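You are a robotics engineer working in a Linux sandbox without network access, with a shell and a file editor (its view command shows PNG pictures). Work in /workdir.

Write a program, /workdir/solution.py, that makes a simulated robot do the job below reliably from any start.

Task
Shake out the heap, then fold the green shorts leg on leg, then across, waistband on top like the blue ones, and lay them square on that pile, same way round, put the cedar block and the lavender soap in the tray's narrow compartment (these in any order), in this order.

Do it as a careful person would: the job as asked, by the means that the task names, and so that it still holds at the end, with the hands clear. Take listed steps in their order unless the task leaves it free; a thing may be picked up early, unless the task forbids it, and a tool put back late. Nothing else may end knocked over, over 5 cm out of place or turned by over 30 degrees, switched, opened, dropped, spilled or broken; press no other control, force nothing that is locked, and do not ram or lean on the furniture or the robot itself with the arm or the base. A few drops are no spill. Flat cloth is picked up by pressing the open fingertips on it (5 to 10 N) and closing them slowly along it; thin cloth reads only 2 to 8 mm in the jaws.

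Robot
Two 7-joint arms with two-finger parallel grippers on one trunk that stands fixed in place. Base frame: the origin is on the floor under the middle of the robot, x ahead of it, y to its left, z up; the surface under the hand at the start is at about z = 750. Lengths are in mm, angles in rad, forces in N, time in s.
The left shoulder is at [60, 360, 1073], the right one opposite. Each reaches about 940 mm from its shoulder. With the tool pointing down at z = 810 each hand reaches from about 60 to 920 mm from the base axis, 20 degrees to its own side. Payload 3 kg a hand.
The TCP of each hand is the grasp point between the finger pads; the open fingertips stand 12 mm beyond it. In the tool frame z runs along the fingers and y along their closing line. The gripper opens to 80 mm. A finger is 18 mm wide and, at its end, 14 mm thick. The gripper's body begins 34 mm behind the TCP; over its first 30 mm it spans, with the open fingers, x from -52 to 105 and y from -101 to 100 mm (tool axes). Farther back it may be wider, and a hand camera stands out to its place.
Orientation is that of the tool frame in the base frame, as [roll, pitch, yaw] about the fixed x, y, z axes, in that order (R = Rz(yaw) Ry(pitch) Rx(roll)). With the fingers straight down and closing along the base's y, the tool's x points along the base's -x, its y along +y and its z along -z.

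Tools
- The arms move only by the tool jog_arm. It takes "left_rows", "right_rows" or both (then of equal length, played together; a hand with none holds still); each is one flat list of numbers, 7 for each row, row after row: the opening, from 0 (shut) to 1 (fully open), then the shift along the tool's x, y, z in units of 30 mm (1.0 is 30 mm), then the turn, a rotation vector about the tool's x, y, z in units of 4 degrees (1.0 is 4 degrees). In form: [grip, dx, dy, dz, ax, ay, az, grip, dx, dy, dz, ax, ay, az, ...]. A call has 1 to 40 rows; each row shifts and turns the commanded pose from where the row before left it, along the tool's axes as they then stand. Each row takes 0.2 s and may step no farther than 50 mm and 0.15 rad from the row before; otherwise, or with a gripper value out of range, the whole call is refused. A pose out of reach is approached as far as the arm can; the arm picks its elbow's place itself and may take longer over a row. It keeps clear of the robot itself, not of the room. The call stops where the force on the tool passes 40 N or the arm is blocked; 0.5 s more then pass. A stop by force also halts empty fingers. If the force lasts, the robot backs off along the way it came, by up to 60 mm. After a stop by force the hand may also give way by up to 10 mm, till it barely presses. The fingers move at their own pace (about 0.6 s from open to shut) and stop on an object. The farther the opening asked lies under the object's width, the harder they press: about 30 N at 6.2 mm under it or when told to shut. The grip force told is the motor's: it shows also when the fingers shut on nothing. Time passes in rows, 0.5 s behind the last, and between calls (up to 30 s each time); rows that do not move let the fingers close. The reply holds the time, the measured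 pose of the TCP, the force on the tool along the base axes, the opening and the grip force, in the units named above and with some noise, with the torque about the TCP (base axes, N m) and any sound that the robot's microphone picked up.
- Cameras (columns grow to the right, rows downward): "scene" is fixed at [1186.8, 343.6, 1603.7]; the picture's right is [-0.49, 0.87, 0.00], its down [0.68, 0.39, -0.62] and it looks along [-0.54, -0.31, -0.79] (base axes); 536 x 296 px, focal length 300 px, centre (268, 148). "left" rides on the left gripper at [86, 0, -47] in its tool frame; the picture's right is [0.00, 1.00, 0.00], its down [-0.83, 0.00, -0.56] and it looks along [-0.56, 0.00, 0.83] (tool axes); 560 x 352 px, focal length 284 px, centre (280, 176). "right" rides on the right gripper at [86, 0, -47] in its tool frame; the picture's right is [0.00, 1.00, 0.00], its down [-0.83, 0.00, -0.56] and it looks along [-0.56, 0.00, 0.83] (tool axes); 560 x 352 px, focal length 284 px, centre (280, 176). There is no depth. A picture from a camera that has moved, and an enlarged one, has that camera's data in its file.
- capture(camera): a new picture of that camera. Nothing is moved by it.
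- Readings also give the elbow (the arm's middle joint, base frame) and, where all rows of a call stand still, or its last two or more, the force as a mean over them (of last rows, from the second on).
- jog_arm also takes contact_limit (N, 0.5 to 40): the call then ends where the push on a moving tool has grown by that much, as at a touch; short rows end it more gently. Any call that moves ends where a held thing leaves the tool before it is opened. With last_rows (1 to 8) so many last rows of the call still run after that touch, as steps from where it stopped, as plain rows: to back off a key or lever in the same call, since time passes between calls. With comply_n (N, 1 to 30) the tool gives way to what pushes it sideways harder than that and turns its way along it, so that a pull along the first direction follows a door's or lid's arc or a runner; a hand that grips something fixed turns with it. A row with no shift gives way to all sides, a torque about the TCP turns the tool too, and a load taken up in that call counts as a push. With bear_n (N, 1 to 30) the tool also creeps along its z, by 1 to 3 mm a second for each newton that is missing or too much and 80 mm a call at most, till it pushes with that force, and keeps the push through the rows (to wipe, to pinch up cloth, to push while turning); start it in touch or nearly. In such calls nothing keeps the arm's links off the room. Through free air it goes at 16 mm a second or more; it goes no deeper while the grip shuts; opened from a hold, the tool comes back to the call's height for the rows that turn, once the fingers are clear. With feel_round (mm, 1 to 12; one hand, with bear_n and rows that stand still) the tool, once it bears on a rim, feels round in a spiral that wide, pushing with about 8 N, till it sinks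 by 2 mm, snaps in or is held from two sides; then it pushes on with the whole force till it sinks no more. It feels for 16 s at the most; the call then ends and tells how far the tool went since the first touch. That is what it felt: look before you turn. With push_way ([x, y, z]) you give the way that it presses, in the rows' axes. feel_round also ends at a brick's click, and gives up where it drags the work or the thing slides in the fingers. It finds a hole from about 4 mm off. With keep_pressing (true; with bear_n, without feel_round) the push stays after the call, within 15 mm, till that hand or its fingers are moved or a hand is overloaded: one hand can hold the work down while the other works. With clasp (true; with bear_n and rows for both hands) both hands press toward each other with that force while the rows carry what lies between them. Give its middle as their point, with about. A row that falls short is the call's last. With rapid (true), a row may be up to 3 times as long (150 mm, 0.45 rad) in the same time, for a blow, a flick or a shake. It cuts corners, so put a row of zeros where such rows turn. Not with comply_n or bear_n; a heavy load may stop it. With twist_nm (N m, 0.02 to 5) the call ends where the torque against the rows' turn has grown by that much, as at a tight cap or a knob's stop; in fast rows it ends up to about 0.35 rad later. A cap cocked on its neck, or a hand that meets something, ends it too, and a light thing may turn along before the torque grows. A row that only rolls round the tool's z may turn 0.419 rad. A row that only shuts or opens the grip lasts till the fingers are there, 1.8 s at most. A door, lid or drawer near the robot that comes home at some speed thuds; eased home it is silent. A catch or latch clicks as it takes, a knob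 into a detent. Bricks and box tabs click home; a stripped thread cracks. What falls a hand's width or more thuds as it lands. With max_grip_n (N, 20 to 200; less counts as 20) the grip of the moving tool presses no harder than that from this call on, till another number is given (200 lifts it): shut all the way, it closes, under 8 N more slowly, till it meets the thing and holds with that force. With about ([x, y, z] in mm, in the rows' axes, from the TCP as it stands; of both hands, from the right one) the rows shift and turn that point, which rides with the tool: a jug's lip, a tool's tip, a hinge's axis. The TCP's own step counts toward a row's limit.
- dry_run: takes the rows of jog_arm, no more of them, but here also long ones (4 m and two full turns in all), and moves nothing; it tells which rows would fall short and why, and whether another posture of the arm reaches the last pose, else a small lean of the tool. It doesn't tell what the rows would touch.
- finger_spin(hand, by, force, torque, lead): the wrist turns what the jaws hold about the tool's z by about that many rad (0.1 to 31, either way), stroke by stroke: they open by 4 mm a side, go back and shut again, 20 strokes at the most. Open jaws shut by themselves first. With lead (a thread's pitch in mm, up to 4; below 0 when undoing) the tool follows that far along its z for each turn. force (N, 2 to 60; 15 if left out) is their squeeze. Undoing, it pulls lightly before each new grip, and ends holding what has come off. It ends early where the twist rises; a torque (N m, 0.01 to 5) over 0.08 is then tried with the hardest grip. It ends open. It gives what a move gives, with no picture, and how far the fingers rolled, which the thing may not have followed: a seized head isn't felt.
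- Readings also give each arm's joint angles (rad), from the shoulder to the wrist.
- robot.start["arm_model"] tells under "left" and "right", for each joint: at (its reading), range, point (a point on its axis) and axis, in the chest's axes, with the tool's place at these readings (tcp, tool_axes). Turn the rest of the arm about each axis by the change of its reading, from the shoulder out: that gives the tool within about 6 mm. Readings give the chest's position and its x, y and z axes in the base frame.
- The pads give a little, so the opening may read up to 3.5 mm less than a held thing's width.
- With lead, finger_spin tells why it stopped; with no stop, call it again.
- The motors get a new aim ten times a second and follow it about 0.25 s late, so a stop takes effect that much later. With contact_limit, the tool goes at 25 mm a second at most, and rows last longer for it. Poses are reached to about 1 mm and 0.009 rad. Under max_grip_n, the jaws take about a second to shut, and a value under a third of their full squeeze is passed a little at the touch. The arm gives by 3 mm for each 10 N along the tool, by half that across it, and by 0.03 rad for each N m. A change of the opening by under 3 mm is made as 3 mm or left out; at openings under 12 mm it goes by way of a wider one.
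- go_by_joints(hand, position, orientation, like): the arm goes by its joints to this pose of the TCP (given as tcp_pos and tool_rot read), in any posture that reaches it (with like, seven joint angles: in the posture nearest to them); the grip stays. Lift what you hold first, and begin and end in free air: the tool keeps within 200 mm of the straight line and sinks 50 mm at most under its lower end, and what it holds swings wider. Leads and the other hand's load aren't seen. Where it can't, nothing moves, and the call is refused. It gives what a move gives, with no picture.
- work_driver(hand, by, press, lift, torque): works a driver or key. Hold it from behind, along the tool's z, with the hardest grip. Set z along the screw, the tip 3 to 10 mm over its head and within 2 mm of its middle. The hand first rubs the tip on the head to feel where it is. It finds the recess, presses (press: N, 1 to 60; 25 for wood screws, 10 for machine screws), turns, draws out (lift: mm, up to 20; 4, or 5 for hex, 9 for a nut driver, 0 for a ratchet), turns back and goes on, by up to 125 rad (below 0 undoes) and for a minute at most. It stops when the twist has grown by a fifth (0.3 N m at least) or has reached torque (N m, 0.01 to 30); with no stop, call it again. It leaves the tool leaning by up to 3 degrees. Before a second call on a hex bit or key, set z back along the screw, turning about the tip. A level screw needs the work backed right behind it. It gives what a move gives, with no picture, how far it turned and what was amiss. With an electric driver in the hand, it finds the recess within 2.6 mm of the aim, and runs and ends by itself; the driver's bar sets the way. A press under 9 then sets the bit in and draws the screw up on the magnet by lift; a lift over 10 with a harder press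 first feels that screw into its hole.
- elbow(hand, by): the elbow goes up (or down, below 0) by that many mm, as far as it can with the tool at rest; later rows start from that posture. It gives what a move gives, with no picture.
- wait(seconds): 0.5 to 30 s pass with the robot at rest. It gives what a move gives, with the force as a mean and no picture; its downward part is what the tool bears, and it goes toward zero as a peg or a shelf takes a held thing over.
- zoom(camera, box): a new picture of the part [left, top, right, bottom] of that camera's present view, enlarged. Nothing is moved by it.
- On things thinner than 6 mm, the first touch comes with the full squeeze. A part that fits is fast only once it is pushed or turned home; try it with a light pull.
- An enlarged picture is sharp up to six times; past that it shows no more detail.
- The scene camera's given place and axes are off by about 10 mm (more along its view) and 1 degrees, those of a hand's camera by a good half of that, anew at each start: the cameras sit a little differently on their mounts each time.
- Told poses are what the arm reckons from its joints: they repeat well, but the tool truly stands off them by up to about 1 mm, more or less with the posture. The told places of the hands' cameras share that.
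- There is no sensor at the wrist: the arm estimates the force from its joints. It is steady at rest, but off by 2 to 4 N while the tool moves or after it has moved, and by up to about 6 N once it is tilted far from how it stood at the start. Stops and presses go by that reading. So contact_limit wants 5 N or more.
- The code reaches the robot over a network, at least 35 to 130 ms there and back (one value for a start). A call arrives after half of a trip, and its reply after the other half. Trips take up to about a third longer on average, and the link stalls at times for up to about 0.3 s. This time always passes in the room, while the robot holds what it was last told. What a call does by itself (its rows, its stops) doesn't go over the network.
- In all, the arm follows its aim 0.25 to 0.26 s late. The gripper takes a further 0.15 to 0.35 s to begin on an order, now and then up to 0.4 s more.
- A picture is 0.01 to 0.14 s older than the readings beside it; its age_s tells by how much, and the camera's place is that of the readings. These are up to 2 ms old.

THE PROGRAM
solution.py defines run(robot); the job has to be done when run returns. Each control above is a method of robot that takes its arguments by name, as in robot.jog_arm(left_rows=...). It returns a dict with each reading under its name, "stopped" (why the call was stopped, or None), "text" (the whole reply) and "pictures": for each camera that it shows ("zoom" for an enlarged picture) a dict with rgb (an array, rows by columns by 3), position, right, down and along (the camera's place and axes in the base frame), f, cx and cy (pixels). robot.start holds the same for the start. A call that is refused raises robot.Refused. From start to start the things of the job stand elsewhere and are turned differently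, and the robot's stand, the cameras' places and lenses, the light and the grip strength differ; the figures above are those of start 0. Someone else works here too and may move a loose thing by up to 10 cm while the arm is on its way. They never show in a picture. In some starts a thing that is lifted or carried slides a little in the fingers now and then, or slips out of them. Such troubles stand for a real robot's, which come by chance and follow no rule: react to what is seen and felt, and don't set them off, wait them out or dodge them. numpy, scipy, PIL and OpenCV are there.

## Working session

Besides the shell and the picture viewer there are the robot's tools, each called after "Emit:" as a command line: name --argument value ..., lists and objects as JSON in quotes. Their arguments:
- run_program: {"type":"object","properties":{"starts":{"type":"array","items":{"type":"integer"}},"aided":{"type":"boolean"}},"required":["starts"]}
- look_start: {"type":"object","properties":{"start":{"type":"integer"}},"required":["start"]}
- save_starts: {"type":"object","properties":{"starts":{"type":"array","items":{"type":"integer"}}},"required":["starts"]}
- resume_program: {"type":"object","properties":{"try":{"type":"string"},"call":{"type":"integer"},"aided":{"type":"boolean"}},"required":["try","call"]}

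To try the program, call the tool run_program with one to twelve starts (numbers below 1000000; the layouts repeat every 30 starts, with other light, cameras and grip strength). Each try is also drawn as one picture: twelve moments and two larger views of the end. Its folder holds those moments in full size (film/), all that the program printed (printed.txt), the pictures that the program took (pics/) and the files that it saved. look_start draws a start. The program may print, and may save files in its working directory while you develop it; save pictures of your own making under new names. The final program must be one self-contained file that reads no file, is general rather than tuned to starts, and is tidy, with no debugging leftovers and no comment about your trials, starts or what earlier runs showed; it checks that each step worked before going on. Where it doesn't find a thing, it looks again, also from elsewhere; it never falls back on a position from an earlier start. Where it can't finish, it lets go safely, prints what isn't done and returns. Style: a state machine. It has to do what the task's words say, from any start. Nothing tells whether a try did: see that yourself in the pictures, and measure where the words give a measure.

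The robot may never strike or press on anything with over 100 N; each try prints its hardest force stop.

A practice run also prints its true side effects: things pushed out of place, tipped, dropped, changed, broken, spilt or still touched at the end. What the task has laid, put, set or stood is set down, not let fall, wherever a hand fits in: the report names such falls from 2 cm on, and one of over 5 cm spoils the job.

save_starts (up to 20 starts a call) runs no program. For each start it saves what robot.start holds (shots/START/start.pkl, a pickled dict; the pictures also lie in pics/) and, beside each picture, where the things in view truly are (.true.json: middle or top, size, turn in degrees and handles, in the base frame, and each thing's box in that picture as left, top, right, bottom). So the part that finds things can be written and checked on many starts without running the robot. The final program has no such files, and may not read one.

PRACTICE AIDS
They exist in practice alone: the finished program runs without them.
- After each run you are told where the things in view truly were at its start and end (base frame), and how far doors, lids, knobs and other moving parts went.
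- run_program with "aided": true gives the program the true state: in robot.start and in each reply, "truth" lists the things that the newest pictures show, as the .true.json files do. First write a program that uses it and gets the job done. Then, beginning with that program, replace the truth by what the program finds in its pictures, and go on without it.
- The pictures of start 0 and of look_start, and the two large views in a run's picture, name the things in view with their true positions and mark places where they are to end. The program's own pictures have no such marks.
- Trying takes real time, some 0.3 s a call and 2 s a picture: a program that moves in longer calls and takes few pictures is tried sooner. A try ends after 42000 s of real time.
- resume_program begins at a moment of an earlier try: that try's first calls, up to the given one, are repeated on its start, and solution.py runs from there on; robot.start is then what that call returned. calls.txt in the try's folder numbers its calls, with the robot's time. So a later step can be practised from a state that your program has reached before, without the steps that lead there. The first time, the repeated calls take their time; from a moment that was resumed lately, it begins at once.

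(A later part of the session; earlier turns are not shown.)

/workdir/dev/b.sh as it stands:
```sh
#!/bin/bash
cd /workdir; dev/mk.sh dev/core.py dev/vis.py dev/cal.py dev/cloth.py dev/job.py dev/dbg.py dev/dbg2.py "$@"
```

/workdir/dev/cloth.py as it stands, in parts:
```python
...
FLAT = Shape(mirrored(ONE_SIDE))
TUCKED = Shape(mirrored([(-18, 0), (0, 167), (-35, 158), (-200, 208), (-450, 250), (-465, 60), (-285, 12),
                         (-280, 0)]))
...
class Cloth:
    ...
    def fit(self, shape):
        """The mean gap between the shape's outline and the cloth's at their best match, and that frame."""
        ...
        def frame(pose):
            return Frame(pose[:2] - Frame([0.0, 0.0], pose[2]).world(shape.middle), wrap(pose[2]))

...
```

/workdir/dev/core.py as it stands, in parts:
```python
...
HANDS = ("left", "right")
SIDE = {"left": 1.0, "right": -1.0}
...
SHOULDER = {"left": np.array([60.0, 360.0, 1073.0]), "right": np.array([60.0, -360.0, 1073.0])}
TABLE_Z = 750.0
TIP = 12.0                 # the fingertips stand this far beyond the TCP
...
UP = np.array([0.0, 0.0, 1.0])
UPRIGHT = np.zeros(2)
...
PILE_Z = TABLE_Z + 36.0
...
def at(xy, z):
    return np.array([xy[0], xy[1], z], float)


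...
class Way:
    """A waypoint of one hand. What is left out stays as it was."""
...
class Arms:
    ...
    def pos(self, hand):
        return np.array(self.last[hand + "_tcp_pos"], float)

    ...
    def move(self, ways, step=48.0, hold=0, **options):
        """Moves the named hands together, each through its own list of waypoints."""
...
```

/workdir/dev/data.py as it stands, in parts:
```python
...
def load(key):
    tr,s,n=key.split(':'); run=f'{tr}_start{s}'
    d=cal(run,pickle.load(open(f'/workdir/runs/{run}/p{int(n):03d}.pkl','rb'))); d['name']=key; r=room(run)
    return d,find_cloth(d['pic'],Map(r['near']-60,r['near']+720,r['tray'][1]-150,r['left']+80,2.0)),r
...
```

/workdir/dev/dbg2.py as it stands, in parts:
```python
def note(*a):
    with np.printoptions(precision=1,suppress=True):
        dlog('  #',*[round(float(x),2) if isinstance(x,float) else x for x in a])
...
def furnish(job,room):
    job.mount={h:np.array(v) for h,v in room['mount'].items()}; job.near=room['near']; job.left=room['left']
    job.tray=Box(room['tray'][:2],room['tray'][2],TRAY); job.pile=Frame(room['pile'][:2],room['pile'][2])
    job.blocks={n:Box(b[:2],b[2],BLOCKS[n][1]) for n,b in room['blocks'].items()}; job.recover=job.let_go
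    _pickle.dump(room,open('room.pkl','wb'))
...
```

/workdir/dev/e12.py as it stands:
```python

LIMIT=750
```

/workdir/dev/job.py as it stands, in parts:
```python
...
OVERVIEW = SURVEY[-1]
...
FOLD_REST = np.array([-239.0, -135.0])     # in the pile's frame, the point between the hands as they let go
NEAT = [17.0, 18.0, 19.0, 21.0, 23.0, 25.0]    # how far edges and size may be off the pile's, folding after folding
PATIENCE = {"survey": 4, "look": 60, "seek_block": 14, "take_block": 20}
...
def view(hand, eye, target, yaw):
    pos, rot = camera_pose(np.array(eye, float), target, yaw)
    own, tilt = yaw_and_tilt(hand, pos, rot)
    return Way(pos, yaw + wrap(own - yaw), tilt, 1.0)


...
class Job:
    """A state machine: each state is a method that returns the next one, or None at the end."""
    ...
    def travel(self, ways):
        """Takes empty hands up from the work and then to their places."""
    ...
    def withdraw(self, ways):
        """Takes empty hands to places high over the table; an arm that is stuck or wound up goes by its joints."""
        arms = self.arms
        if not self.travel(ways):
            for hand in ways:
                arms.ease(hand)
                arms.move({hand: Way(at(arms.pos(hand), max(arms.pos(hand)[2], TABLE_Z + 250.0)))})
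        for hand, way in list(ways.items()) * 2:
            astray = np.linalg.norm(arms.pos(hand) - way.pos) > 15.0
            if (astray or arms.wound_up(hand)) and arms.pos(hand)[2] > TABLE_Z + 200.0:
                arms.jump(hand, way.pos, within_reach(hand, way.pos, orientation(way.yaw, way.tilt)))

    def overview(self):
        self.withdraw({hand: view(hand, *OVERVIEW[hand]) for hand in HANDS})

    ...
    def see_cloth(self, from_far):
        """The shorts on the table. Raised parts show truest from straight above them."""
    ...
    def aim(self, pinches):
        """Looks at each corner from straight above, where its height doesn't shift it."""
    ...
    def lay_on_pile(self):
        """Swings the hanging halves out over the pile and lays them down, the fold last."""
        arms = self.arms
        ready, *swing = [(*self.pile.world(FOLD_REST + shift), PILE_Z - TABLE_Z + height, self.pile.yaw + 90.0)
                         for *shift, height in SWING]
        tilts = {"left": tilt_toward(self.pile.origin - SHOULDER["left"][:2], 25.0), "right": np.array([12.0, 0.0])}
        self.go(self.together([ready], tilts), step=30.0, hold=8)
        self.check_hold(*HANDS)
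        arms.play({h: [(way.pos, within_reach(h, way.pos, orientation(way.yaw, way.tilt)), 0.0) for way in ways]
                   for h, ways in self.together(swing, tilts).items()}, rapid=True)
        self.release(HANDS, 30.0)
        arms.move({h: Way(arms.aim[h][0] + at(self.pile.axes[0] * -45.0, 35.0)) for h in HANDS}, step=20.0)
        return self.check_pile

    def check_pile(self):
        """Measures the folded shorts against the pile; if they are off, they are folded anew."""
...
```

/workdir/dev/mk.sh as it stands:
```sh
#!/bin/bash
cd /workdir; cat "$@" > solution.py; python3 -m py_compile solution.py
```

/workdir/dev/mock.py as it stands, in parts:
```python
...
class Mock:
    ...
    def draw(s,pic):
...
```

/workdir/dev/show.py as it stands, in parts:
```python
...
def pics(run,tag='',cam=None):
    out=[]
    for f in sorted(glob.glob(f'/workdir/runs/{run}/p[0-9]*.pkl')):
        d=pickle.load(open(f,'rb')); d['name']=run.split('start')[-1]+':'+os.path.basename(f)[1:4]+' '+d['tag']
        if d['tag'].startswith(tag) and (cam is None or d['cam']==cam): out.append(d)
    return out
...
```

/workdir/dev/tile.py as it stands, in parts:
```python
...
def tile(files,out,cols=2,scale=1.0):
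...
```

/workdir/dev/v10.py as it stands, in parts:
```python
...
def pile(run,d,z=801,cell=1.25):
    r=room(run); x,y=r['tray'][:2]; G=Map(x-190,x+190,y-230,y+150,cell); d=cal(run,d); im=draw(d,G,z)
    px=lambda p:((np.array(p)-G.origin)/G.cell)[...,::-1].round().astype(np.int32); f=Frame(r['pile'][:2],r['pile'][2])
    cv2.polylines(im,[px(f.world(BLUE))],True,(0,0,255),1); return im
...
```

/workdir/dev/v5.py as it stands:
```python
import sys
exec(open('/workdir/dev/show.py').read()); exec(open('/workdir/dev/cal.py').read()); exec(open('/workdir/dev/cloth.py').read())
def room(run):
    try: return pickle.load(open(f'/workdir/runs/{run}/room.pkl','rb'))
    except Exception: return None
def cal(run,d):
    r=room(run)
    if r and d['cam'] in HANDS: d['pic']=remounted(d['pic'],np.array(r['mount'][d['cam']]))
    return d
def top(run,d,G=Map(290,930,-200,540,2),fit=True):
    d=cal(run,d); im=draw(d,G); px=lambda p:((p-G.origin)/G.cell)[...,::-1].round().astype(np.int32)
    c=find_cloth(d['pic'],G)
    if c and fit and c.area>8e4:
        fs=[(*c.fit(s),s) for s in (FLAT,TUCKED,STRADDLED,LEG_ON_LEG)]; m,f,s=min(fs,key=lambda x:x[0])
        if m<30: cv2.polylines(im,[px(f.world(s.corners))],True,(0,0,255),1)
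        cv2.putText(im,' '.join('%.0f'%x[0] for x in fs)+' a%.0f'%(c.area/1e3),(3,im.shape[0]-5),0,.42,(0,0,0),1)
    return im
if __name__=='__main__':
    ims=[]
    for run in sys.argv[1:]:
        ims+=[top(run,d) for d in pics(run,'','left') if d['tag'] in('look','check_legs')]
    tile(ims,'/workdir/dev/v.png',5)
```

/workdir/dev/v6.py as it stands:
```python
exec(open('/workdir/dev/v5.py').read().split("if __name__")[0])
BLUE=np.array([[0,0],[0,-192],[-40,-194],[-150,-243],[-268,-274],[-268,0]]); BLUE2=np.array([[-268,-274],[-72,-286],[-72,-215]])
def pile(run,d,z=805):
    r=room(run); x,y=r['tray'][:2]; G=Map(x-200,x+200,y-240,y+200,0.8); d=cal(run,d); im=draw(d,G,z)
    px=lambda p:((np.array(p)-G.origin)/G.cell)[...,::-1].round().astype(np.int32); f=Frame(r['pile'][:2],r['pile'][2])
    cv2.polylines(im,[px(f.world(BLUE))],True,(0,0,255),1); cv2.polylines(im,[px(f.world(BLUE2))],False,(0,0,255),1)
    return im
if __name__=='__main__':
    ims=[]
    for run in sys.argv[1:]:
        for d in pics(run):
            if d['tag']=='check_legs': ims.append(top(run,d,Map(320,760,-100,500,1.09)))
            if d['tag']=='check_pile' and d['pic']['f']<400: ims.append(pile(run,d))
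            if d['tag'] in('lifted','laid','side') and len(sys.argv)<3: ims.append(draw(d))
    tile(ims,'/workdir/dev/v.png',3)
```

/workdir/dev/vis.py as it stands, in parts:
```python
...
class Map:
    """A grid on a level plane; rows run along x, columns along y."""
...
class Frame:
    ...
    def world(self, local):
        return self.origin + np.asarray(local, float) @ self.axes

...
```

```bash
cd /workdir; grep -v capture runs/028_start61/log.txt | sed -E 's/L\([^R]*R/R/' | cut -c1-190; python3 - <<'EOF'
import glob,pickle,numpy as np,cv2
P=[pickle.load(open(f,'rb')) for f in sorted(glob.glob('/workdir/runs/028_start61/p*.pkl'))]
g=lambda im:(255*(im/255.)**.6).astype(np.uint8)
top=[cv2.resize(g(d['pic']['rgb'])[30:290,130:430],None,fx=1.3,fy=1.3,interpolation=cv2.INTER_CUBIC) for d in P if d['cam']=='right']
side=[cv2.resize(g(d['pic']['rgb'])[90:290,130:430],None,fx=1.3,fy=1.3,interpolation=cv2.INTER_CUBIC) for d in P if d['cam']=='left']
cv2.imwrite('/workdir/dev/v.png',np.vstack([np.hstack(top),np.hstack(side)])[...,::-1])
EOF
```

```text
[1 229.8s 1707r] pat R(534 -339 1122) g79.9 f(-1 -2 -1) | 584 -510 790 / 607 -514 799 / 675 -403 790 / 654 -438 831 / 669 -272 820 0.29 842.0 
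[2 230.8s 1708r] pat0 R(536 -340 1126) g79.9 f(-2 -1 -2) | 584 -510 790 / 607 -514 799 / 675 -403 790 / 654 -438 831 / 669 -272 820 0.29 842.0 
[5 232.8s 1711r] pat0 R(661 -410 890) g0.0 f(-3 -1 -0) | 584 -510 790 / 607 -514 799 / 675 -403 790 / 654 -438 831 / 669 -272 820 0.29 842.0 
[6 234.2s 1718r] pat0 R(661 -410 815) g0.0 f(-1 -1 0) | 584 -510 790 / 607 -514 799 / 675 -403 789 / 655 -439 808 / 669 -272 820 0.29 826.0 
[7 236.8s 1746r] pat0 R(662 -410 805) g0.0 f(-2 -2 6) | 584 -510 790 / 607 -514 799 / 675 -403 789 / 655 -439 805 / 669 -272 820 0.29 826.0 
[8 238.2s 1760r] pat0 R(660 -411 878) g0.0 f(-1 -1 -3) | 584 -510 790 / 607 -514 799 / 675 -404 789 / 655 -439 820 / 669 -272 820 0.29 834.0 
[9 240.2s 1762r] pat1 R(534 -340 1123) g79.9 f(-3 -2 -0) | 584 -510 790 / 607 -514 799 / 675 -404 789 / 655 -439 820 / 669 -272 820 0.29 834.0 
[12 243.0s 1765r] pat1 R(656 -397 889) g0.0 f(-2 -1 -2) | 584 -510 790 / 607 -514 799 / 675 -404 789 / 655 -439 820 / 669 -272 820 0.29 834.0 
[13 244.2s 1771r] pat1 R(656 -396 814) g0.0 f(-2 -1 2) | 584 -510 790 / 607 -514 799 / 675 -405 789 / 656 -436 808 / 669 -272 820 0.29 826.0 
[14 247.3s 1804r] pat1 R(655 -396 809) g63.6 f(-2 -2 2) | 584 -510 790 / 607 -514 799 / 674 -406 790 / 649 -448 800 / 668 -272 820 0.29 826.0 
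[15 248.5s 1816r] pat1 R(655 -396 879) g64.0 f(-2 -0 -1) | 584 -510 790 / 607 -514 799 / 674 -406 790 / 655 -441 821 / 669 -271 820 0.29 833.0 
[16 250.6s 1824r] pat2 R(534 -340 1124) g79.9 f(-1 -2 -0) | 584 -510 790 / 607 -514 799 / 674 -406 790 / 655 -441 822 / 669 -271 820 0.29 833.0 
[19 253.6s 1828r] pat2 R(656 -296 880) g32.2 f(-2 -1 -2) | 584 -510 790 / 607 -514 799 / 674 -406 790 / 655 -441 822 / 669 -271 820 0.29 833.0 
[20 257.4s 1854r] pat2 R(655 -460 880) g32.2 f(-2 -2 -2) | 584 -510 790 / 607 -514 799 / 674 -406 790 / 654 -446 812 / 669 -275 820 0.29 826.0 
[21 259.4s 1858r] pat3 R(534 -339 1125) g79.9 f(-1 -2 -2) | 584 -510 790 / 607 -514 799 / 674 -406 790 / 654 -446 812 / 669 -275 820 0.29 826.0 
```

View /workdir/dev/v.png

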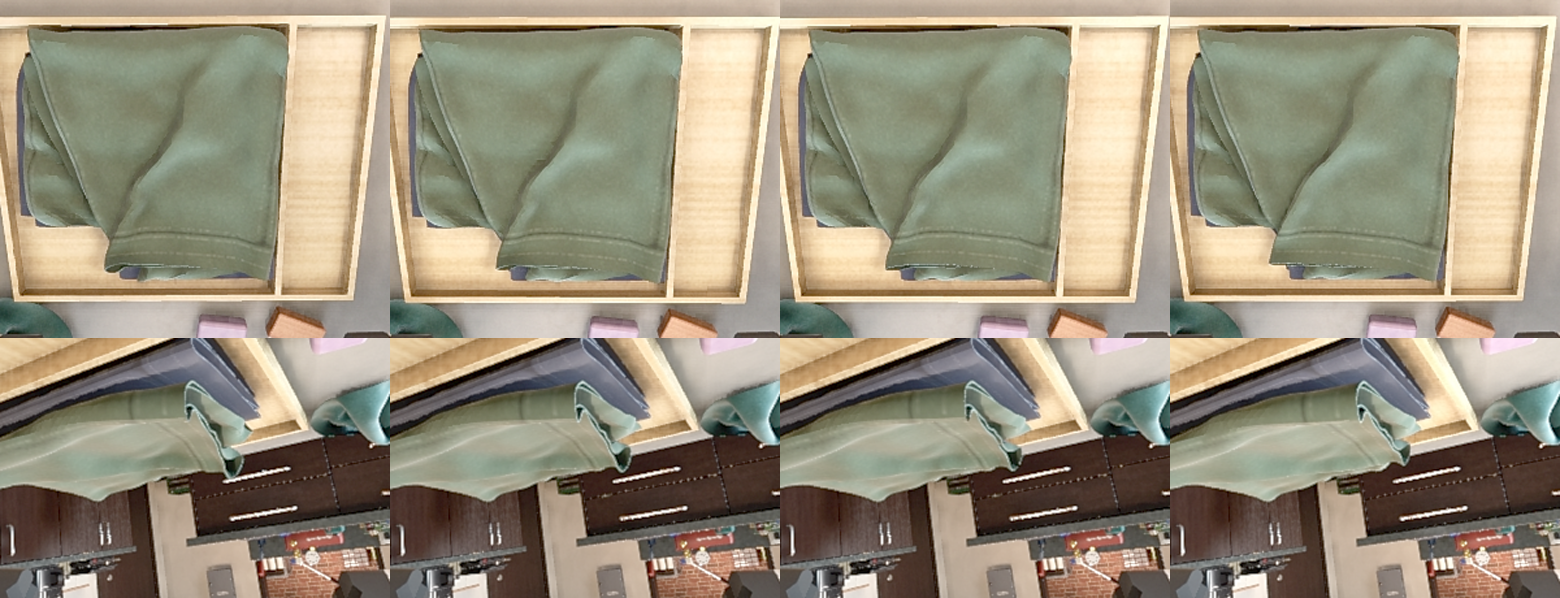

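```bash
cd /workdir; cat dev/v10.py; python3 dev/v10.py 026 61 65 87; python3 -c "
from PIL import Image; print(Image.open('/workdir/dev/v.png').size)"
```

```text
exec(open('/workdir/dev/v6.py').read().split("if __name__")[0].replace("exec(open('/workdir/dev/v5.py').read().split(\"","pass#") if 0 else open('/workdir/dev/v5.py').read().split("if __name__")[0])
BLUE=PACKET.corners
def pile(run,d,z=801,cell=1.25):
    r=room(run); x,y=r['tray'][:2]; G=Map(x-190,x+190,y-230,y+150,cell); d=cal(run,d); im=draw(d,G,z)
    px=lambda p:((np.array(p)-G.origin)/G.cell)[...,::-1].round().astype(np.int32); f=Frame(r['pile'][:2],r['pile'][2])
    cv2.polylines(im,[px(f.world(BLUE))],True,(0,0,255),1); return im
def bright(im): return np.clip(255*(im/255.)**.7,0,255).astype(np.uint8)
if __name__=='__main__':
    tr=sys.argv[1]; rows=[]
    for s in sys.argv[2:]:
        run=f'{tr}_start{s}'; ds=pics(run); r=room(run); n=r['near']; last=None
        for i,d in enumerate(ds):
            if d['tag']=='look' and d['cam']=='left': last=d
            if d['tag']=='check_legs':
                a=draw(cal(run,last),Map(n+150,n+530,-60,440,1.25)); b=draw(cal(run,d),Map(n,n+380,r['left']-600,r['left']-30,1.25))
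                nxt=[e for e in ds[i+1:] if e['tag'] in('check_pile','check_legs')][:1]
                c=pile(run,nxt[0]) if nxt and nxt[0]['tag']=='check_pile' else np.zeros((304,304,3),np.uint8)
                rows.append(bright(np.hstack([a[:304,:400],b[:304,:456],c[:304,:304]])))
    if len(rows)%2: rows.append(rows[0]*0)
    im=np.vstack([np.hstack(rows[i:i+2]) for i in range(0,len(rows),2)]); k=min(1,2000/im.shape[1]); cv2.imwrite('/workdir/dev/v.png',cv2.resize(im,None,fx=k,fy=k,interpolation=cv2.INTER_AREA))
(2000, 524)
```

View /workdir/dev/v.png

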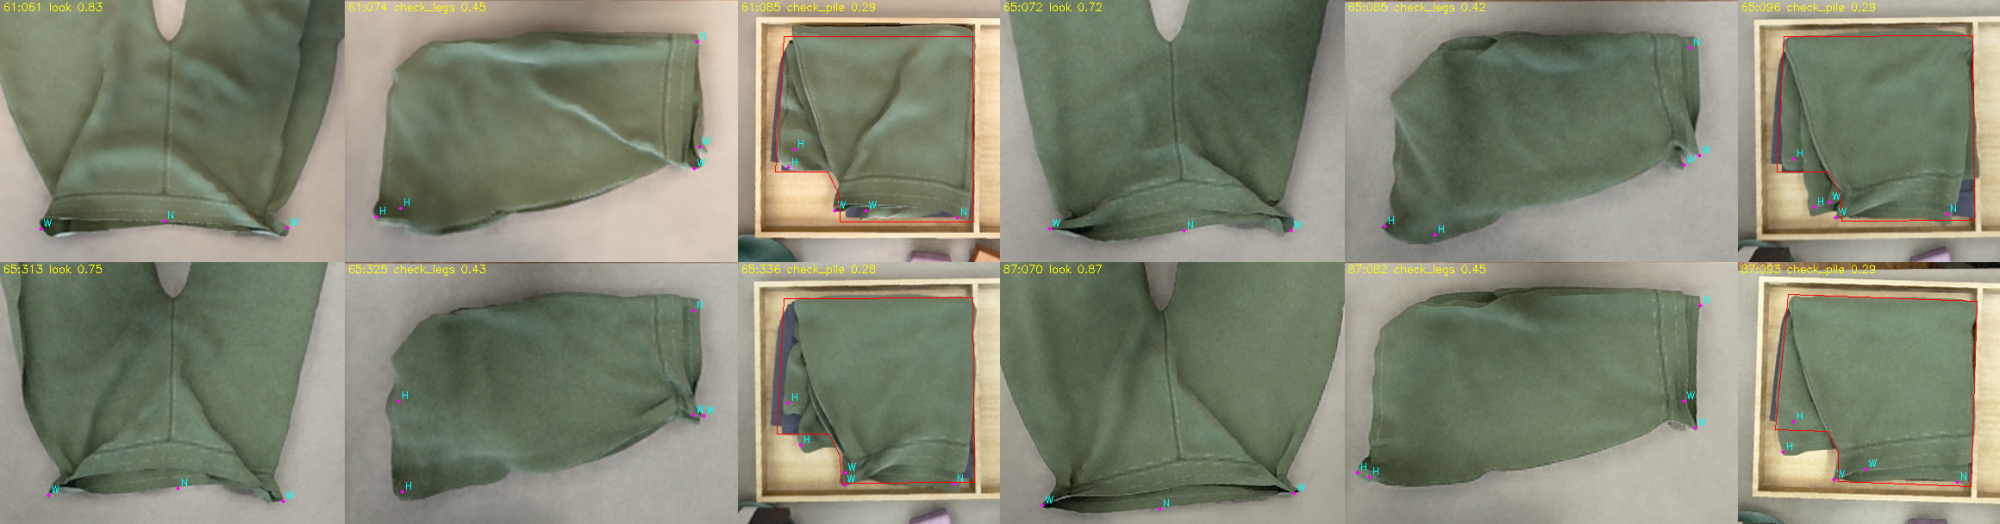

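```bash
cd /workdir; grep -n 'capture' runs/026_start65/calls.txt | sed -n '16,22p' | cut -c1-80; grep -h '^\[7[0-2][] ]' runs/026_start65/log.txt | cut -c1-200; R=$(grep -m1 ROOM runs/026_start65/log.txt | cut -c6-); cat > dev/e19h.py <<EOF
ROOM=$R
EOF
cat > dev/e19.py <<'EOF'
def stroke(job,frame,a,b,force,height=None,step=20.):
    A=job.arms
    P={h:[frame.world([p[0],p[1]*SIDE[h]]) for p in (a,b)] for h in HANDS}
    yaw={'left':-90.,'right':90.}
    job.travel({h:Way(at(P[h][0],TABLE_Z+80),yaw[h],UPRIGHT,0.) for h in HANDS})
    z=TABLE_Z+TIP+(height or 6.)
    A.move({h:Way(at(P[h][0],z)) for h in HANDS},step=25.)
    o={'bear_n':force} if force else {}
    A.move({h:[Way(),Way(at(P[h][1],z))] for h in HANDS},step=step,**o)
    A.move({h:Way(at(A.aim[h][0],TABLE_Z+80)) for h in HANDS},step=35.)
def peek(job,tag):
    job.arms.tag=tag; c=job.see_cloth(True); c.fit(FLAT); note('area',c.area); return c.fit(TUCKED)[1]
def run(robot):
    job=Job(robot); furnish(job,ROOM); A=job.arms
    f=peek(job,'s0')
    stroke(job,f,(-45,100),(-25,215),0,5.); f=peek(job,'s1')
    stroke(job,f,(-110,100),(-110,250),0,5.); f=peek(job,'s2')
    stroke(job,f,(-45,100),(-25,215),4.); f=peek(job,'s3')
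    stroke(job,f,(-110,100),(-110,250),4.); f=peek(job,'s4')
EOF
cat > dev/v11.py <<'EOF'
exec(open('/workdir/dev/v5.py').read().split("if __name__")[0])
ims=[]
for run in sys.argv[1:]:
    n=room(run)['near']
    for d in pics(run,'','left'):
        im=draw(cal(run,d),Map(n-10,n+540,-130,500,1.6)); ims.append(np.clip(255*(im/255.)**.7,0,255).astype(np.uint8))
tile(ims,'/workdir/dev/v.png',5)
EOF
dev/b.sh dev/e19h.py dev/e19.py
```

```text
57:57 120.3 s capture
72:72 157.9 s capture
85:85 195.8 s capture
86:86 196.2 s capture
96:96 225.2 s capture
110:110 253.0 s capture
116:116 266.8 s capture
[70 157.0s 2679r] look L(670 190 1262) g79.4 f(-1 0 -0) R(537 -341 1128) g80.0 f(-1 0 1) | 367 372 759 / 375 -31 765 / 818 18 779 / 823 359 764 / 824 206 754 0.72 790.0 
[71 157.8s 2680r] look L(670 190 1262) g79.4 f(-1 0 -1) R(537 -341 1128) g80.0 f(-2 0 1) | 367 372 759 / 375 -31 765 / 818 18 779 / 823 359 764 / 824 206 754 0.72 790.0 
[72] capture left look
```

Emit:
resume_program --try "026_start65" --call 72 --aided true

```text
start 65: the program ran to its end; ended at 208 s after 40 calls; force stops 0; side effects: none; picture: runs/029_start65/film.png
truly, at the start (base frame, mm): green shorts middle [576.0, 117.0, 781.0], its own corners (two of the hem, then the upper outer ends) [[530.0, 158.0, 751.0], [550.0, 50.0, 751.0], [561.0, 39.0, 783.0], [470.0, 115.0, 752.0]], the middle of its top edge [610.0, 37.0, 807.0], 22% lying open; cedar block middle [791.0, -153.0, 761.0], turned -86.0 degrees; tray's narrow compartment top [546.0, -189.0, 756.0], turned -89.0 degrees; lavender soap middle [770.0, -306.0, 762.0], turned -72.0 degrees; pine linen tray middle [547.0, -358.0, 762.0], turned -89.0 degrees; folded blue shorts middle [549.0, -402.0,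 780.0], turned -89.0 degrees; folded blue shorts middle [533.0, -414.0, 764.0], turned -90.0 degrees
truly, at the end (base frame, mm): green shorts middle [640.0, 299.0, 756.0], its own corners (two of the hem, then the upper outer ends) [[370.0, 360.0, 759.0], [471.0, 30.0, 764.0], [885.0, 185.0, 783.0], [808.0, 527.0, 714.0]], the middle of its top edge [853.0, 371.0, 754.0], 76% lying open; cedar block middle [791.0, -153.0, 761.0], turned -86.0 degrees; tray's narrow compartment top [546.0, -189.0, 756.0], turned -89.0 degrees; lavender soap middle [770.0, -306.0, 762.0], turned -72.0 degrees
```

```bash
cd /workdir; grep -v 'capture' runs/029_start65/log.txt | cut -c1-250; python3 dev/v11.py 029_start65
```

```text
[1 158.7s 771r] s0 L(670 190 1262) g79.4 f(-0 1 -1) R(534 -340 1126) g80.0 f(-0 0 1) | 367 372 759 / 375 -31 765 / 818 18 779 / 823 359 764 / 824 206 754 0.72 790.0 
  % joints go_by_joints [ 2.2 -0.5 -1.5  1.5 -0.7  1.4 -2.5] [-0.1 -0.   0.1  1.9  0.   1.6  0. ]
[2 159.5s 772r] s0 L(670 190 1262) g79.4 f(-0 1 -1) R(534 -340 1126) g80.0 f(-0 0 0) | 367 372 759 / 375 -31 765 / 818 18 779 / 823 359 764 / 824 206 754 0.72 790.0 
  % joints go_by_joints [ 2.2 -0.5 -1.5  1.5 -0.7  1.4 -2.5] [-0.1 -0.   0.1  1.9  0.   1.6  0. ]
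[3 160.2s 772r] s0 L(670 190 1262) g79.4 f(-1 1 -1) R(534 -340 1126) g80.0 f(-0 0 1) | 367 372 759 / 375 -31 765 / 818 18 779 / 823 359 764 / 824 206 754 0.72 790.0 
  # fit FLAT 21.08 [823.4 192.5] 1.41
  # area 176184.0
  # fit TUCKED 4.25 [834.1 185.4] 0.49
[5 163.0s 775r] s0 L(789 285 830) g0.0 f(-1 0 -0) R(790 84 828) g0.0 f(-1 -1 -1) | 367 372 759 / 375 -31 765 / 818 18 779 / 823 359 764 / 824 206 754 0.72 790.0 
[6 164.1s 780r] s0 L(790 285 769) g0.0 f(-0 1 3) R(789 84 791) g0.0 f(-1 0 -2) | 367 372 759 / 375 -31 765 / 818 18 779 / 820 357 776 / 825 206 754 0.72 789.0 
[7 166.1s 799r] s0 L(809 400 769) g0.0 f(-1 -0 3) R(810 -31 766) g0.0 f(-1 1 1) | 367 366 759 / 447 -6 765 / 876 125 783 / 809 480 769 / 850 314 755 0.73 788.0 
[8 167.3s 807r] s0 L(809 401 830) g0.0 f(-0 2 -0) R(810 -31 828) g0.0 f(0 -1 -0) | 367 366 759 / 447 -6 765 / 875 124 783 / 809 480 766 / 851 312 754 0.73 787.0 
[9 169.5s 813r] s1 L(671 191 1260) g80.0 f(-0 1 -1) R(535 -338 1126) g80.0 f(-2 0 0) | 367 366 759 / 447 -6 765 / 875 124 783 / 809 480 766 / 851 312 754 0.73 787.0 
  % joints go_by_joints [ 2.2 -0.6 -1.5  1.5 -0.8  1.5 -2.4] [-0.1 -0.   0.2  1.9  0.   1.6  0. ]
[10 170.3s 813r] s1 L(670 191 1262) g80.0 f(-1 0 -0) R(534 -340 1126) g80.0 f(-1 1 0) | 367 366 759 / 447 -6 765 / 875 124 783 / 809 480 766 / 851 312 754 0.73 787.0 
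  % joints go_by_joints [ 2.2 -0.6 -1.5  1.5 -0.8  1.5 -2.4] [-0.1 -0.   0.2  1.9  0.   1.6  0. ]
[11 171.1s 814r] s1 L(670 191 1262) g80.0 f(-0 1 0) R(534 -340 1126) g80.0 f(-1 1 0) | 367 366 759 / 447 -6 765 / 875 124 783 / 809 480 766 / 851 312 754 0.73 787.0 
  # fit FLAT 20.84 [851.  287.7] 10.98
  # area 177568.0
  # fit TUCKED 8.89 [859.5 290.4] 11.81
[13 174.3s 817r] s1 L(729 367 830) g0.0 f(-1 0 1) R(772 169 827) g0.0 f(0 -1 -1) | 367 366 759 / 447 -6 765 / 875 124 783 / 809 480 766 / 851 312 754 0.73 787.0 
[14 175.5s 819r] s1 L(728 366 767) g0.0 f(2 -1 1) R(773 168 818) g0.0 f(-1 -0 -1) | 367 366 759 / 447 -6 765 / 875 124 783 / 809 480 766 / 851 312 754 0.73 787.0 
[15 177.9s 834r] s1 L(697 514 767) g0.0 f(-0 -0 -0) R(803 22 769) g0.0 f(-0 -0 -1) | 370 360 759 / 471 30 764 / 885 185 784 / 808 523 710 / 853 371 754 0.76 788.0 
[16 179.0s 843r] s1 L(698 514 830) g0.0 f(0 1 0) R(803 22 828) g0.0 f(-1 0 1) | 370 360 759 / 471 30 764 / 885 185 783 / 808 527 713 / 853 371 754 0.76 788.0 
[17 182.2s 848r] s2 L(671 193 1261) g80.0 f(-0 -0 -0) R(535 -339 1126) g79.8 f(-2 1 1) | 370 360 759 / 471 30 764 / 885 185 783 / 808 527 714 / 853 371 754 0.76 788.0 
  % joints go_by_joints [ 2.2 -0.6 -1.5  1.5 -0.7  1.4 -2.5] [-0.2 -0.   0.2  1.9  0.   1.6  0. ]
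[18 183.7s 849r] s2 L(670 191 1262) g80.0 f(1 2 -2) R(535 -340 1126) g79.8 f(-2 2 1) | 370 360 759 / 471 30 764 / 885 185 783 / 808 527 714 / 853 371 754 0.76 788.0 
  % joints go_by_joints [ 2.2 -0.6 -1.5  1.5 -0.7  1.4 -2.5] [-0.2 -0.   0.2  1.9  0.   1.6  0. ]
[19 184.5s 850r] s2 L(670 191 1262) g80.0 f(1 2 -2) R(535 -340 1126) g79.8 f(-2 1 1) | 370 360 759 / 471 30 764 / 885 185 783 / 808 527 714 / 853 371 754 0.76 788.0 
  # fit FLAT 21.72 [850.6 354.3] 15.12
  # area 179332.0
  # fit TUCKED 12.37 [862. 357.] 15.58
[21 188.5s 854r] s2 L(793 442 830) g0.0 f(1 0 -2) R(808 176 864) g0.0 f(0 -2 -0) | 370 360 759 / 471 30 764 / 885 185 783 / 808 527 714 / 853 371 754 0.76 788.0 right hand out of reach, approached as far as the arm can: row 11 (row 11: the arm is str
  # OFF {'left': (array([2., 1., 0.]), 0.002, array([ 2.47, -1.1 , -2.31,  1.31, -0.84,  1.09, -1.31])), 'right': (array([-38., -73.,  34.]), 0.178, array([ 0.52,  1.56,  0.3 ,  0.45, -0.41,  0.22, -0.66]))}
[22 189.4s 855r] s2 L(793 442 830) g0.0 f(1 -1 -2) R(808 176 867) g0.0 f(-0 -2 1) | 370 360 759 / 471 30 764 / 885 185 783 / 808 527 714 / 853 371 754 0.76 788.0 right hand out of reach, approached as far as the arm can: row 1 (row 1: the arm is stre
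  # OFF {'left': (array([ 1.,  1., 62.]), 0.005, array([ 2.47, -1.1 , -2.31,  1.31, -0.84,  1.09, -1.31])), 'right': (array([-38., -73.,  -0.]), 0.642, array([ 0.6 ,  1.52,  0.08,  0.54, -0.01,  0.06, -0.82]))}
[23 190.2s 856r] s2 L(794 442 826) g0.0 f(1 -0 -1) R(807 176 865) g0.0 f(-0 -2 -1) | 370 360 759 / 471 30 764 / 885 185 783 / 808 527 714 / 853 371 754 0.76 788.0 right hand out of reach, approached as far as the arm can: row 1 (row 1: the arm is str
[24 191.2s 857r] s2 L(794 442 827) g0.0 f(0 -0 -2) R(807 176 864) g0.0 f(-0 -2 -1) | 370 360 759 / 471 30 764 / 885 185 783 / 808 527 714 / 853 371 754 0.76 788.0 right hand out of reach, approached as far as the arm can: row 1 (row 1: the arm is str
  # OFF {'left': (array([-0.,  0., -3.]), 0.0, array([ 2.48, -1.11, -2.31,  1.31, -0.84,  1.08, -1.31])), 'right': (array([-0., -0., -5.]), 0.643, array([ 0.6 ,  1.57,  0.09,  0.48, -0.01,  0.04, -0.83]))}
[25 192.0s 858r] s3 L(793 442 842) g0.0 f(0 2 0) R(805 174 867) g0.0 f(-0 -2 -1) | 370 360 759 / 471 30 764 / 885 185 783 / 808 527 714 / 853 371 754 0.76 788.0 right hand out of reach, approached as far as the arm can: row 1 (row 1: the arm is stret
  # OFF {'left': (array([ 124.,  250., -419.]), 1.586, array([ 2.47, -1.09, -2.3 ,  1.31, -0.83,  1.1 , -1.31])), 'right': (array([ 271.,  514., -259.]), 1.991, array([ 0.6 ,  1.61,  0.1 ,  0.43, -0.01, -0.02, -0.85]))}
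[26 193.3s 859r] s3 L(793 441 1001) g79.8 f(-1 1 -1) R(805 174 866) g0.0 f(-1 -1 -0) | 370 360 759 / 471 30 764 / 885 185 783 / 808 527 714 / 853 371 754 0.76 788.0 
[27 194.8s 860r] s3 L(793 441 1000) g79.8 f(-2 1 -1) R(804 173 869) g79.6 f(-0 -2 -2) | 370 360 759 / 471 30 764 / 885 185 783 / 808 527 714 / 853 371 754 0.76 788.0 right hand out of reach, approached as far as the arm can: row 1 (row 1: the arm is 
  # OFF {'right': (array([  -1.,   -1., -131.]), 0.042, array([ 0.6 ,  1.61,  0.13,  0.46, -0.02, -0.09, -0.87]))}
  % joints go_by_joints [ 2.2 -0.5 -1.5  1.5 -0.7  1.4 -2.5] [ 0.6  1.6  0.1  0.5 -0.  -0.1 -0.9]
[28 197.1s 862r] s3 L(670 191 1261) g79.8 f(-0 2 -1) R(804 173 870) g79.6 f(-1 -1 -1) | 370 360 759 / 471 30 764 / 885 185 783 / 808 527 714 / 853 371 754 0.76 788.0 
  % joints go_by_joints [ 2.2 -0.5 -1.5  1.5 -0.7  1.4 -2.5] [ 0.6  1.6  0.1  0.5 -0.  -0.1 -0.9]
[29 197.9s 863r] s3 L(670 191 1261) g79.8 f(-0 2 -1) R(804 173 870) g79.6 f(-1 -1 -1) | 370 360 759 / 471 30 764 / 885 185 783 / 808 527 714 / 853 371 754 0.76 788.0 
  # fit FLAT 36.62 [851.7 358.3] 16.0
  # area 146884.0
  # fit TUCKED 23.62 [860.  374.4] 15.64
[31 199.2s 865r] s3 L(670 191 1261) g79.8 f(-0 2 -1) R(803 172 870) g79.6 f(-0 0 -1) | 370 360 759 / 471 30 764 / 885 185 783 / 808 527 714 / 853 371 754 0.76 788.0 right hand out of reach, approached as far as the arm can: row 1 (row 1: the arm is s
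  # OFF {'left': (array([ -57., -250.,  431.]), 1.586, array([ 2.2 , -0.51, -1.54,  1.53, -0.68,  1.4 , -2.5 ])), 'right': (array([ 22., -77.,  40.]), 0.304, array([ 0.59,  1.6 ,  0.14,  0.48, -0.  , -0.12, -0.89]))}
[32 201.0s 867r] s3 L(671 194 1256) g0.0 f(0 0 -1) R(802 171 870) g0.0 f(0 -2 -0) | 370 360 759 / 471 30 764 / 885 185 783 / 808 527 714 / 853 371 754 0.76 788.0 right hand out of reach, approached as far as the arm can: row 1 (row 1: the arm is stre
  # OFF {'left': (array([ -56., -248.,  488.]), 0.002, array([ 2.19, -0.52, -1.54,  1.54, -0.68,  1.4 , -2.5 ])), 'right': (array([ 21., -77.,   4.]), 0.454, array([ 0.6 ,  1.65,  0.16,  0.41,  0.  , -0.11, -0.92]))}
[33 201.9s 868r] s3 L(671 194 1255) g0.0 f(-0 -0 0) R(801 171 871) g0.0 f(-0 -1 -1) | 370 360 759 / 471 30 764 / 885 185 783 / 808 527 714 / 853 371 754 0.76 788.0 right hand out of reach, approached as far as the arm can: row 1 (row 1: the arm is st
[34 202.9s 870r] s3 L(671 193 1246) g0.0 f(0 1 2) R(801 171 871) g0.0 f(-0 -2 -1) | 370 360 759 / 471 30 764 / 885 185 783 / 808 527 714 / 853 371 754 0.76 788.0 right hand out of reach, approached as far as the arm can: row 1 (row 1: the arm is stre
  # OFF {'left': (array([ -0.,  -0., 416.]), 0.0, array([ 2.17, -0.52, -1.53,  1.57, -0.68,  1.37, -2.49])), 'right': (array([ 0., -0.,  2.]), 0.498, array([ 0.6 ,  1.67,  0.16,  0.37,  0.  , -0.1 , -0.92]))}
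[35 203.8s 871r] s4 L(671 194 1246) g0.0 f(0 1 1) R(801 170 871) g0.0 f(-0 -2 0) | 370 360 759 / 471 30 764 / 885 185 783 / 808 527 714 / 853 371 754 0.76 788.0 right hand out of reach, approached as far as the arm can: row 1 (row 1: the arm is stret
  # OFF {'left': (array([  1.,   3., -15.]), 0.004, array([ 2.17, -0.52, -1.53,  1.57, -0.68,  1.37, -2.49])), 'right': (array([ 267.,  510., -255.]), 2.064, array([ 0.59,  1.63,  0.18,  0.46,  0.01, -0.17, -0.95]))}
[36 205.2s 872r] s4 L(671 194 1246) g79.8 f(-0 1 1) R(801 170 871) g0.0 f(-0 -2 0) | 370 360 759 / 471 30 764 / 885 185 783 / 808 527 714 / 853 371 754 0.76 788.0 
[37 206.5s 873r] s4 L(671 194 1246) g79.8 f(-1 1 1) R(799 169 873) g79.8 f(-1 -2 0) | 370 360 759 / 471 30 764 / 885 185 783 / 808 527 714 / 853 371 754 0.76 788.0 right hand out of reach, approached as far as the arm can: row 1 (row 1: the arm is st
  # OFF {'right': (array([  -1.,   -1., -127.]), 0.027, array([ 0.59,  1.64,  0.24,  0.44,  0.  , -0.19, -1.  ]))}
  % joints go_by_joints [ 2.2 -0.5 -1.5  1.5 -0.7  1.4 -2.5] [ 0.6  1.6  0.2  0.4  0.  -0.2 -1. ]
[38 207.4s 874r] s4 L(669 191 1262) g79.8 f(0 0 -2) R(799 169 873) g79.8 f(-1 -2 -0) | 370 360 759 / 471 30 764 / 885 185 783 / 808 527 714 / 853 371 754 0.76 788.0 
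  % joints go_by_joints [ 2.2 -0.5 -1.5  1.5 -0.7  1.4 -2.5] [ 0.6  1.6  0.2  0.4  0.  -0.2 -1. ]
[39 208.1s 874r] s4 L(669 191 1262) g79.8 f(0 0 -2) R(799 170 873) g79.8 f(-1 -2 -0) | 370 360 759 / 471 30 764 / 885 185 783 / 808 527 714 / 853 371 754 0.76 788.0 
  # fit FLAT 36.91 [850.9 360.9] 16.44
  # area 146600.0
  # fit TUCKED 24.03 [857.2 380.9] 17.87
```

View /workdir/dev/v.png

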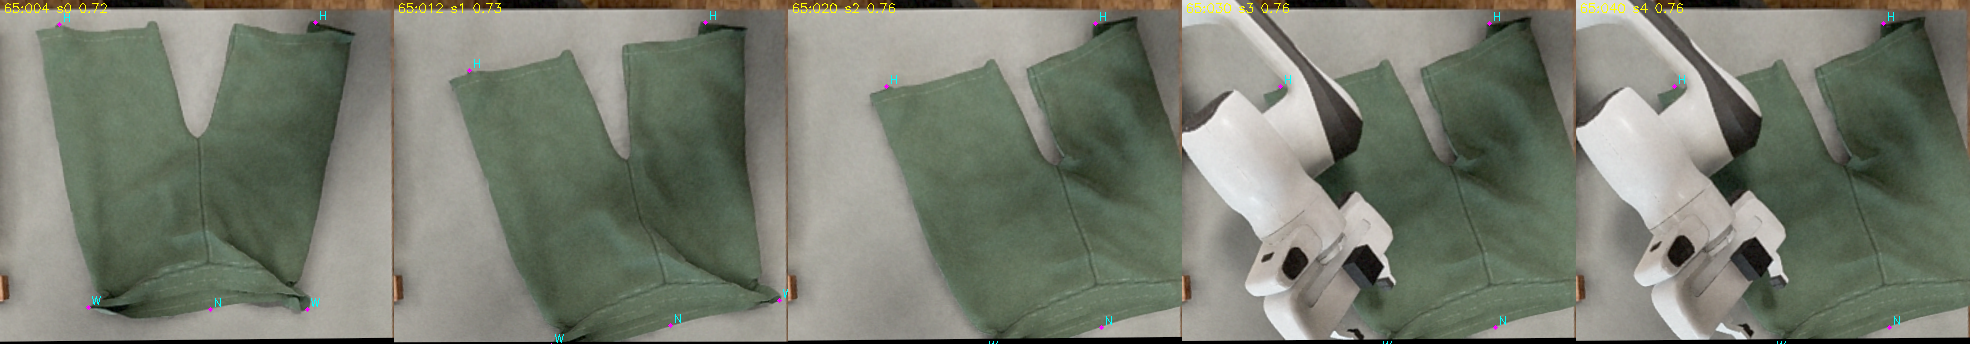

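```bash
cd /workdir; cat > dev/sub.py <<'EOF'
def sub(path,*pairs):
    s=open(path).read()
    for a,b in pairs:
        assert s.count(a)==1,(path,a,s.count(a)); s=s.replace(a,b)
    open(path,'w').write(s)
EOF
python3 - <<'EOF'
exec(open('/workdir/dev/sub.py').read())
sub('dev/job.py',
('''                arms.move({hand: Way(at(arms.pos(hand), max(arms.pos(hand)[2], TABLE_Z + 250.0)))})
''','''                pos = arms.pos(hand)
                nearer = pos + 0.2 * (SHOULDER[hand] - pos) * (np.linalg.norm(SHOULDER[hand] - pos) > 650.0)
                arms.move({hand: Way(at(nearer, max(pos[2], TABLE_Z + 250.0)))})
'''),
('''        return self.check_pile

    def check_pile''','''        return self.smooth

    def smooth(self):
        """Brushes the waistband flat, toward its free end."""
        first, last = (at(self.pile.world(xy), PILE_Z + TIP + height) for *xy, height in STROKE)
        self.travel({"left": view("left", *OVERVIEW["left"])})
        if self.travel({"right": Way(first + 70.0 * UP, self.pile.yaw + 90.0, UPRIGHT, 0.4)}):
            self.arms.move({"right": [Way(first), Way(last), Way(last + 65.0 * UP)]}, step=20.0)
        return self.check_pile

    def check_pile'''),
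('NEAT = [','STROKE = [(-30, -100, 21), (-30, -220, 17)]    # in the pile\'s frame, with the fingertips\' height over it\nNEAT = ['))
s=open('dev/e19.py').read().split('def run')[0]
open('dev/e19.py','w').write(s+'''def run(robot):
    job=Job(robot); furnish(job,ROOM); A=job.arms; A.tag='x'
    job.travel({'left':Way([500,450,1100],-90.,UPRIGHT,0.),'right':Way([800,20,830],90.,UPRIGHT,0.)})
    A.move({'right':Way([846,249,830])},step=100.); A.move({'right':Way([846,249,800])},step=25.); A.move({'right':Way([846,249,860])},step=25.)
    A.tag='back'; job.overview(); job.overview()
''')
EOF
dev/b.sh dev/e19h.py dev/e19.py
```

```text
(no output)
```

Emit:
resume_program --try "026_start65" --call 72 --aided true

```text
start 65: the program ran to its end; ended at 178 s after 10 calls; force stops 0; side effects: none; picture: runs/030_start65/film.png
truly, at the start (base frame, mm): green shorts middle [576.0, 117.0, 781.0], its own corners (two of the hem, then the upper outer ends) [[530.0, 158.0, 751.0], [550.0, 50.0, 751.0], [561.0, 39.0, 783.0], [470.0, 115.0, 752.0]], the middle of its top edge [610.0, 37.0, 807.0], 22% lying open; cedar block middle [791.0, -153.0, 761.0], turned -86.0 degrees; tray's narrow compartment top [546.0, -189.0, 756.0], turned -89.0 degrees; lavender soap middle [770.0, -306.0, 762.0], turned -72.0 degrees; pine linen tray middle [547.0, -358.0, 762.0], turned -89.0 degrees; folded blue shorts middle [549.0, -402.0, 780.0], turned -89.0 degrees; folded blue shorts middle [533.0, -414.0, 764.0], turned -90.0 degrees
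truly, at the end (base frame, mm): green shorts middle [606.0, 186.0, 757.0], its own corners (two of the hem, then the upper outer ends) [[367.0, 372.0, 759.0], [375.0, -31.0, 765.0], [818.0, 18.0, 779.0], [823.0, 359.0, 764.0]], the middle of its top edge [824.0, 206.0, 754.0], 72% lying open; cedar block middle [791.0, -153.0, 761.0], turned -86.0 degrees; tray's narrow compartment top [546.0, -189.0, 756.0], turned -89.0 degrees; lavender soap middle [770.0, -306.0, 762.0], turned -72.0 degrees; folded blue shorts middle [549.0, -402.0, 780.0], turned -89.0 degrees; folded blue shorts middle [533.0, -414.0, 764.0], turned -90.0 degrees; pine linen tray middle [547.0, -358.0, 762.0], turned -89.0 degrees
```

```bash
cd /workdir; sed -E 's/\| [-0-9 \/]+ 0\.[0-9]+ [0-9.]+/|/' runs/030_start65/log.txt | cut -c1-300
```

```text
[1 160.7s 2r] x L(499 449 1100) g0.0 f(1 1 -2) R(799 18 828) g0.0 f(0 -1 1) | 
[2 163.0s 4r] x L(499 448 1100) g0.0 f(0 -1 -1) R(823 138 829) g0.0 f(-0 -2 -1) | right hand out of reach, approached as far as the arm can: row 3 (row 3: the arm is stretched; short by 35.0 mm and 0.07 rad)
  # OFF {'right': (array([ -23., -111.,   -1.]), 0.123, array([ 0.56,  1.53,  0.04,  0.51, -0.09,  0.28, -0.95]))}
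[3 163.8s 5r] x L(499 448 1100) g0.0 f(0 -0 -1) R(823 138 829) g0.0 f(-0 -2 -1) | right hand out of reach, approached as far as the arm can: row 1 (row 1: the arm is stretched; short by 22.0 mm and 0.07 rad)
  # OFF {'right': (array([ -23., -111.,  -46.]), 0.866, array([ 0.58,  1.51,  0.  ,  0.54, -0.02,  0.25, -0.98]))}
[4 164.8s 6r] x L(499 448 1100) g0.0 f(0 -0 -1) R(822 143 839) g0.0 f(-2 -2 -1) | right hand out of reach, approached as far as the arm can: row 2 (row 2: the arm is stretched; short by 4.0 mm and 0.07 rad)
  # OFF {'right': (array([ -24., -106.,  -36.]), 0.742, array([ 0.58,  1.56, -0.  ,  0.53, -0.02,  0.03, -0.96]))}
[5 166.3s 8r] back L(499 450 1100) g0.0 f(-0 -1 0) R(821 142 843) g0.0 f(-1 -2 -1) | right hand out of reach, approached as far as the arm can: row 1 (row 1: the arm is stretched; short by 9.0 mm and 0.192 rad)
  # OFF {'left': (array([  46.,  260., -164.]), 1.577, array([ 1.  , -0.69, -1.02,  2.31, -0.61,  1.3 , -1.27])), 'right': (array([ 287.,  482., -283.]), 2.078, array([ 0.58,  1.59,  0.  ,  0.51, -0.02, -0.04, -0.96]))}
[6 167.7s 9r] back L(499 450 1100) g80.0 f(-1 -1 -0) R(821 142 843) g0.0 f(-1 -2 -0) | 
[7 170.7s 12r] back L(499 450 1100) g80.0 f(-1 0 -0) R(670 42 1000) g80.0 f(1 -2 -1) | 
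  % joints go_by_joints [ 0.6 -0.3 -0.2  1.8  0.   1.8  0.4] [ 0.6  0.5 -0.   2.   0.  -0.5 -1. ]
[8 173.7s 14r] back L(453 190 1264) g80.0 f(0 2 0) R(670 42 1000) g80.0 f(0 -2 -0) | 
  % joints go_by_joints [ 0.6 -0.3 -0.2  1.8  0.   1.8  0.4] [ 0.1 -0.  -0.1  1.9  0.   1.6  0. ]
[9 177.4s 18r] back L(453 190 1264) g80.0 f(2 1 -1) R(534 -340 1126) g80.0 f(-2 1 -0) | 
[10 178.2s 18r] back L(453 190 1264) g80.0 f(1 1 -1) R(534 -340 1126) g80.0 f(-2 1 -0) | 
```

```bash
cd /workdir; dev/b.sh dev/e12m.py && NEAR=-40 timeout 500 python3 dev/mock.py 1 | grep -v WRIST; echo "LIMIT=850" > dev/e12.py; dev/b.sh dev/e12.py
```

```text
The job is done.
clock 564.0 calls 341
```

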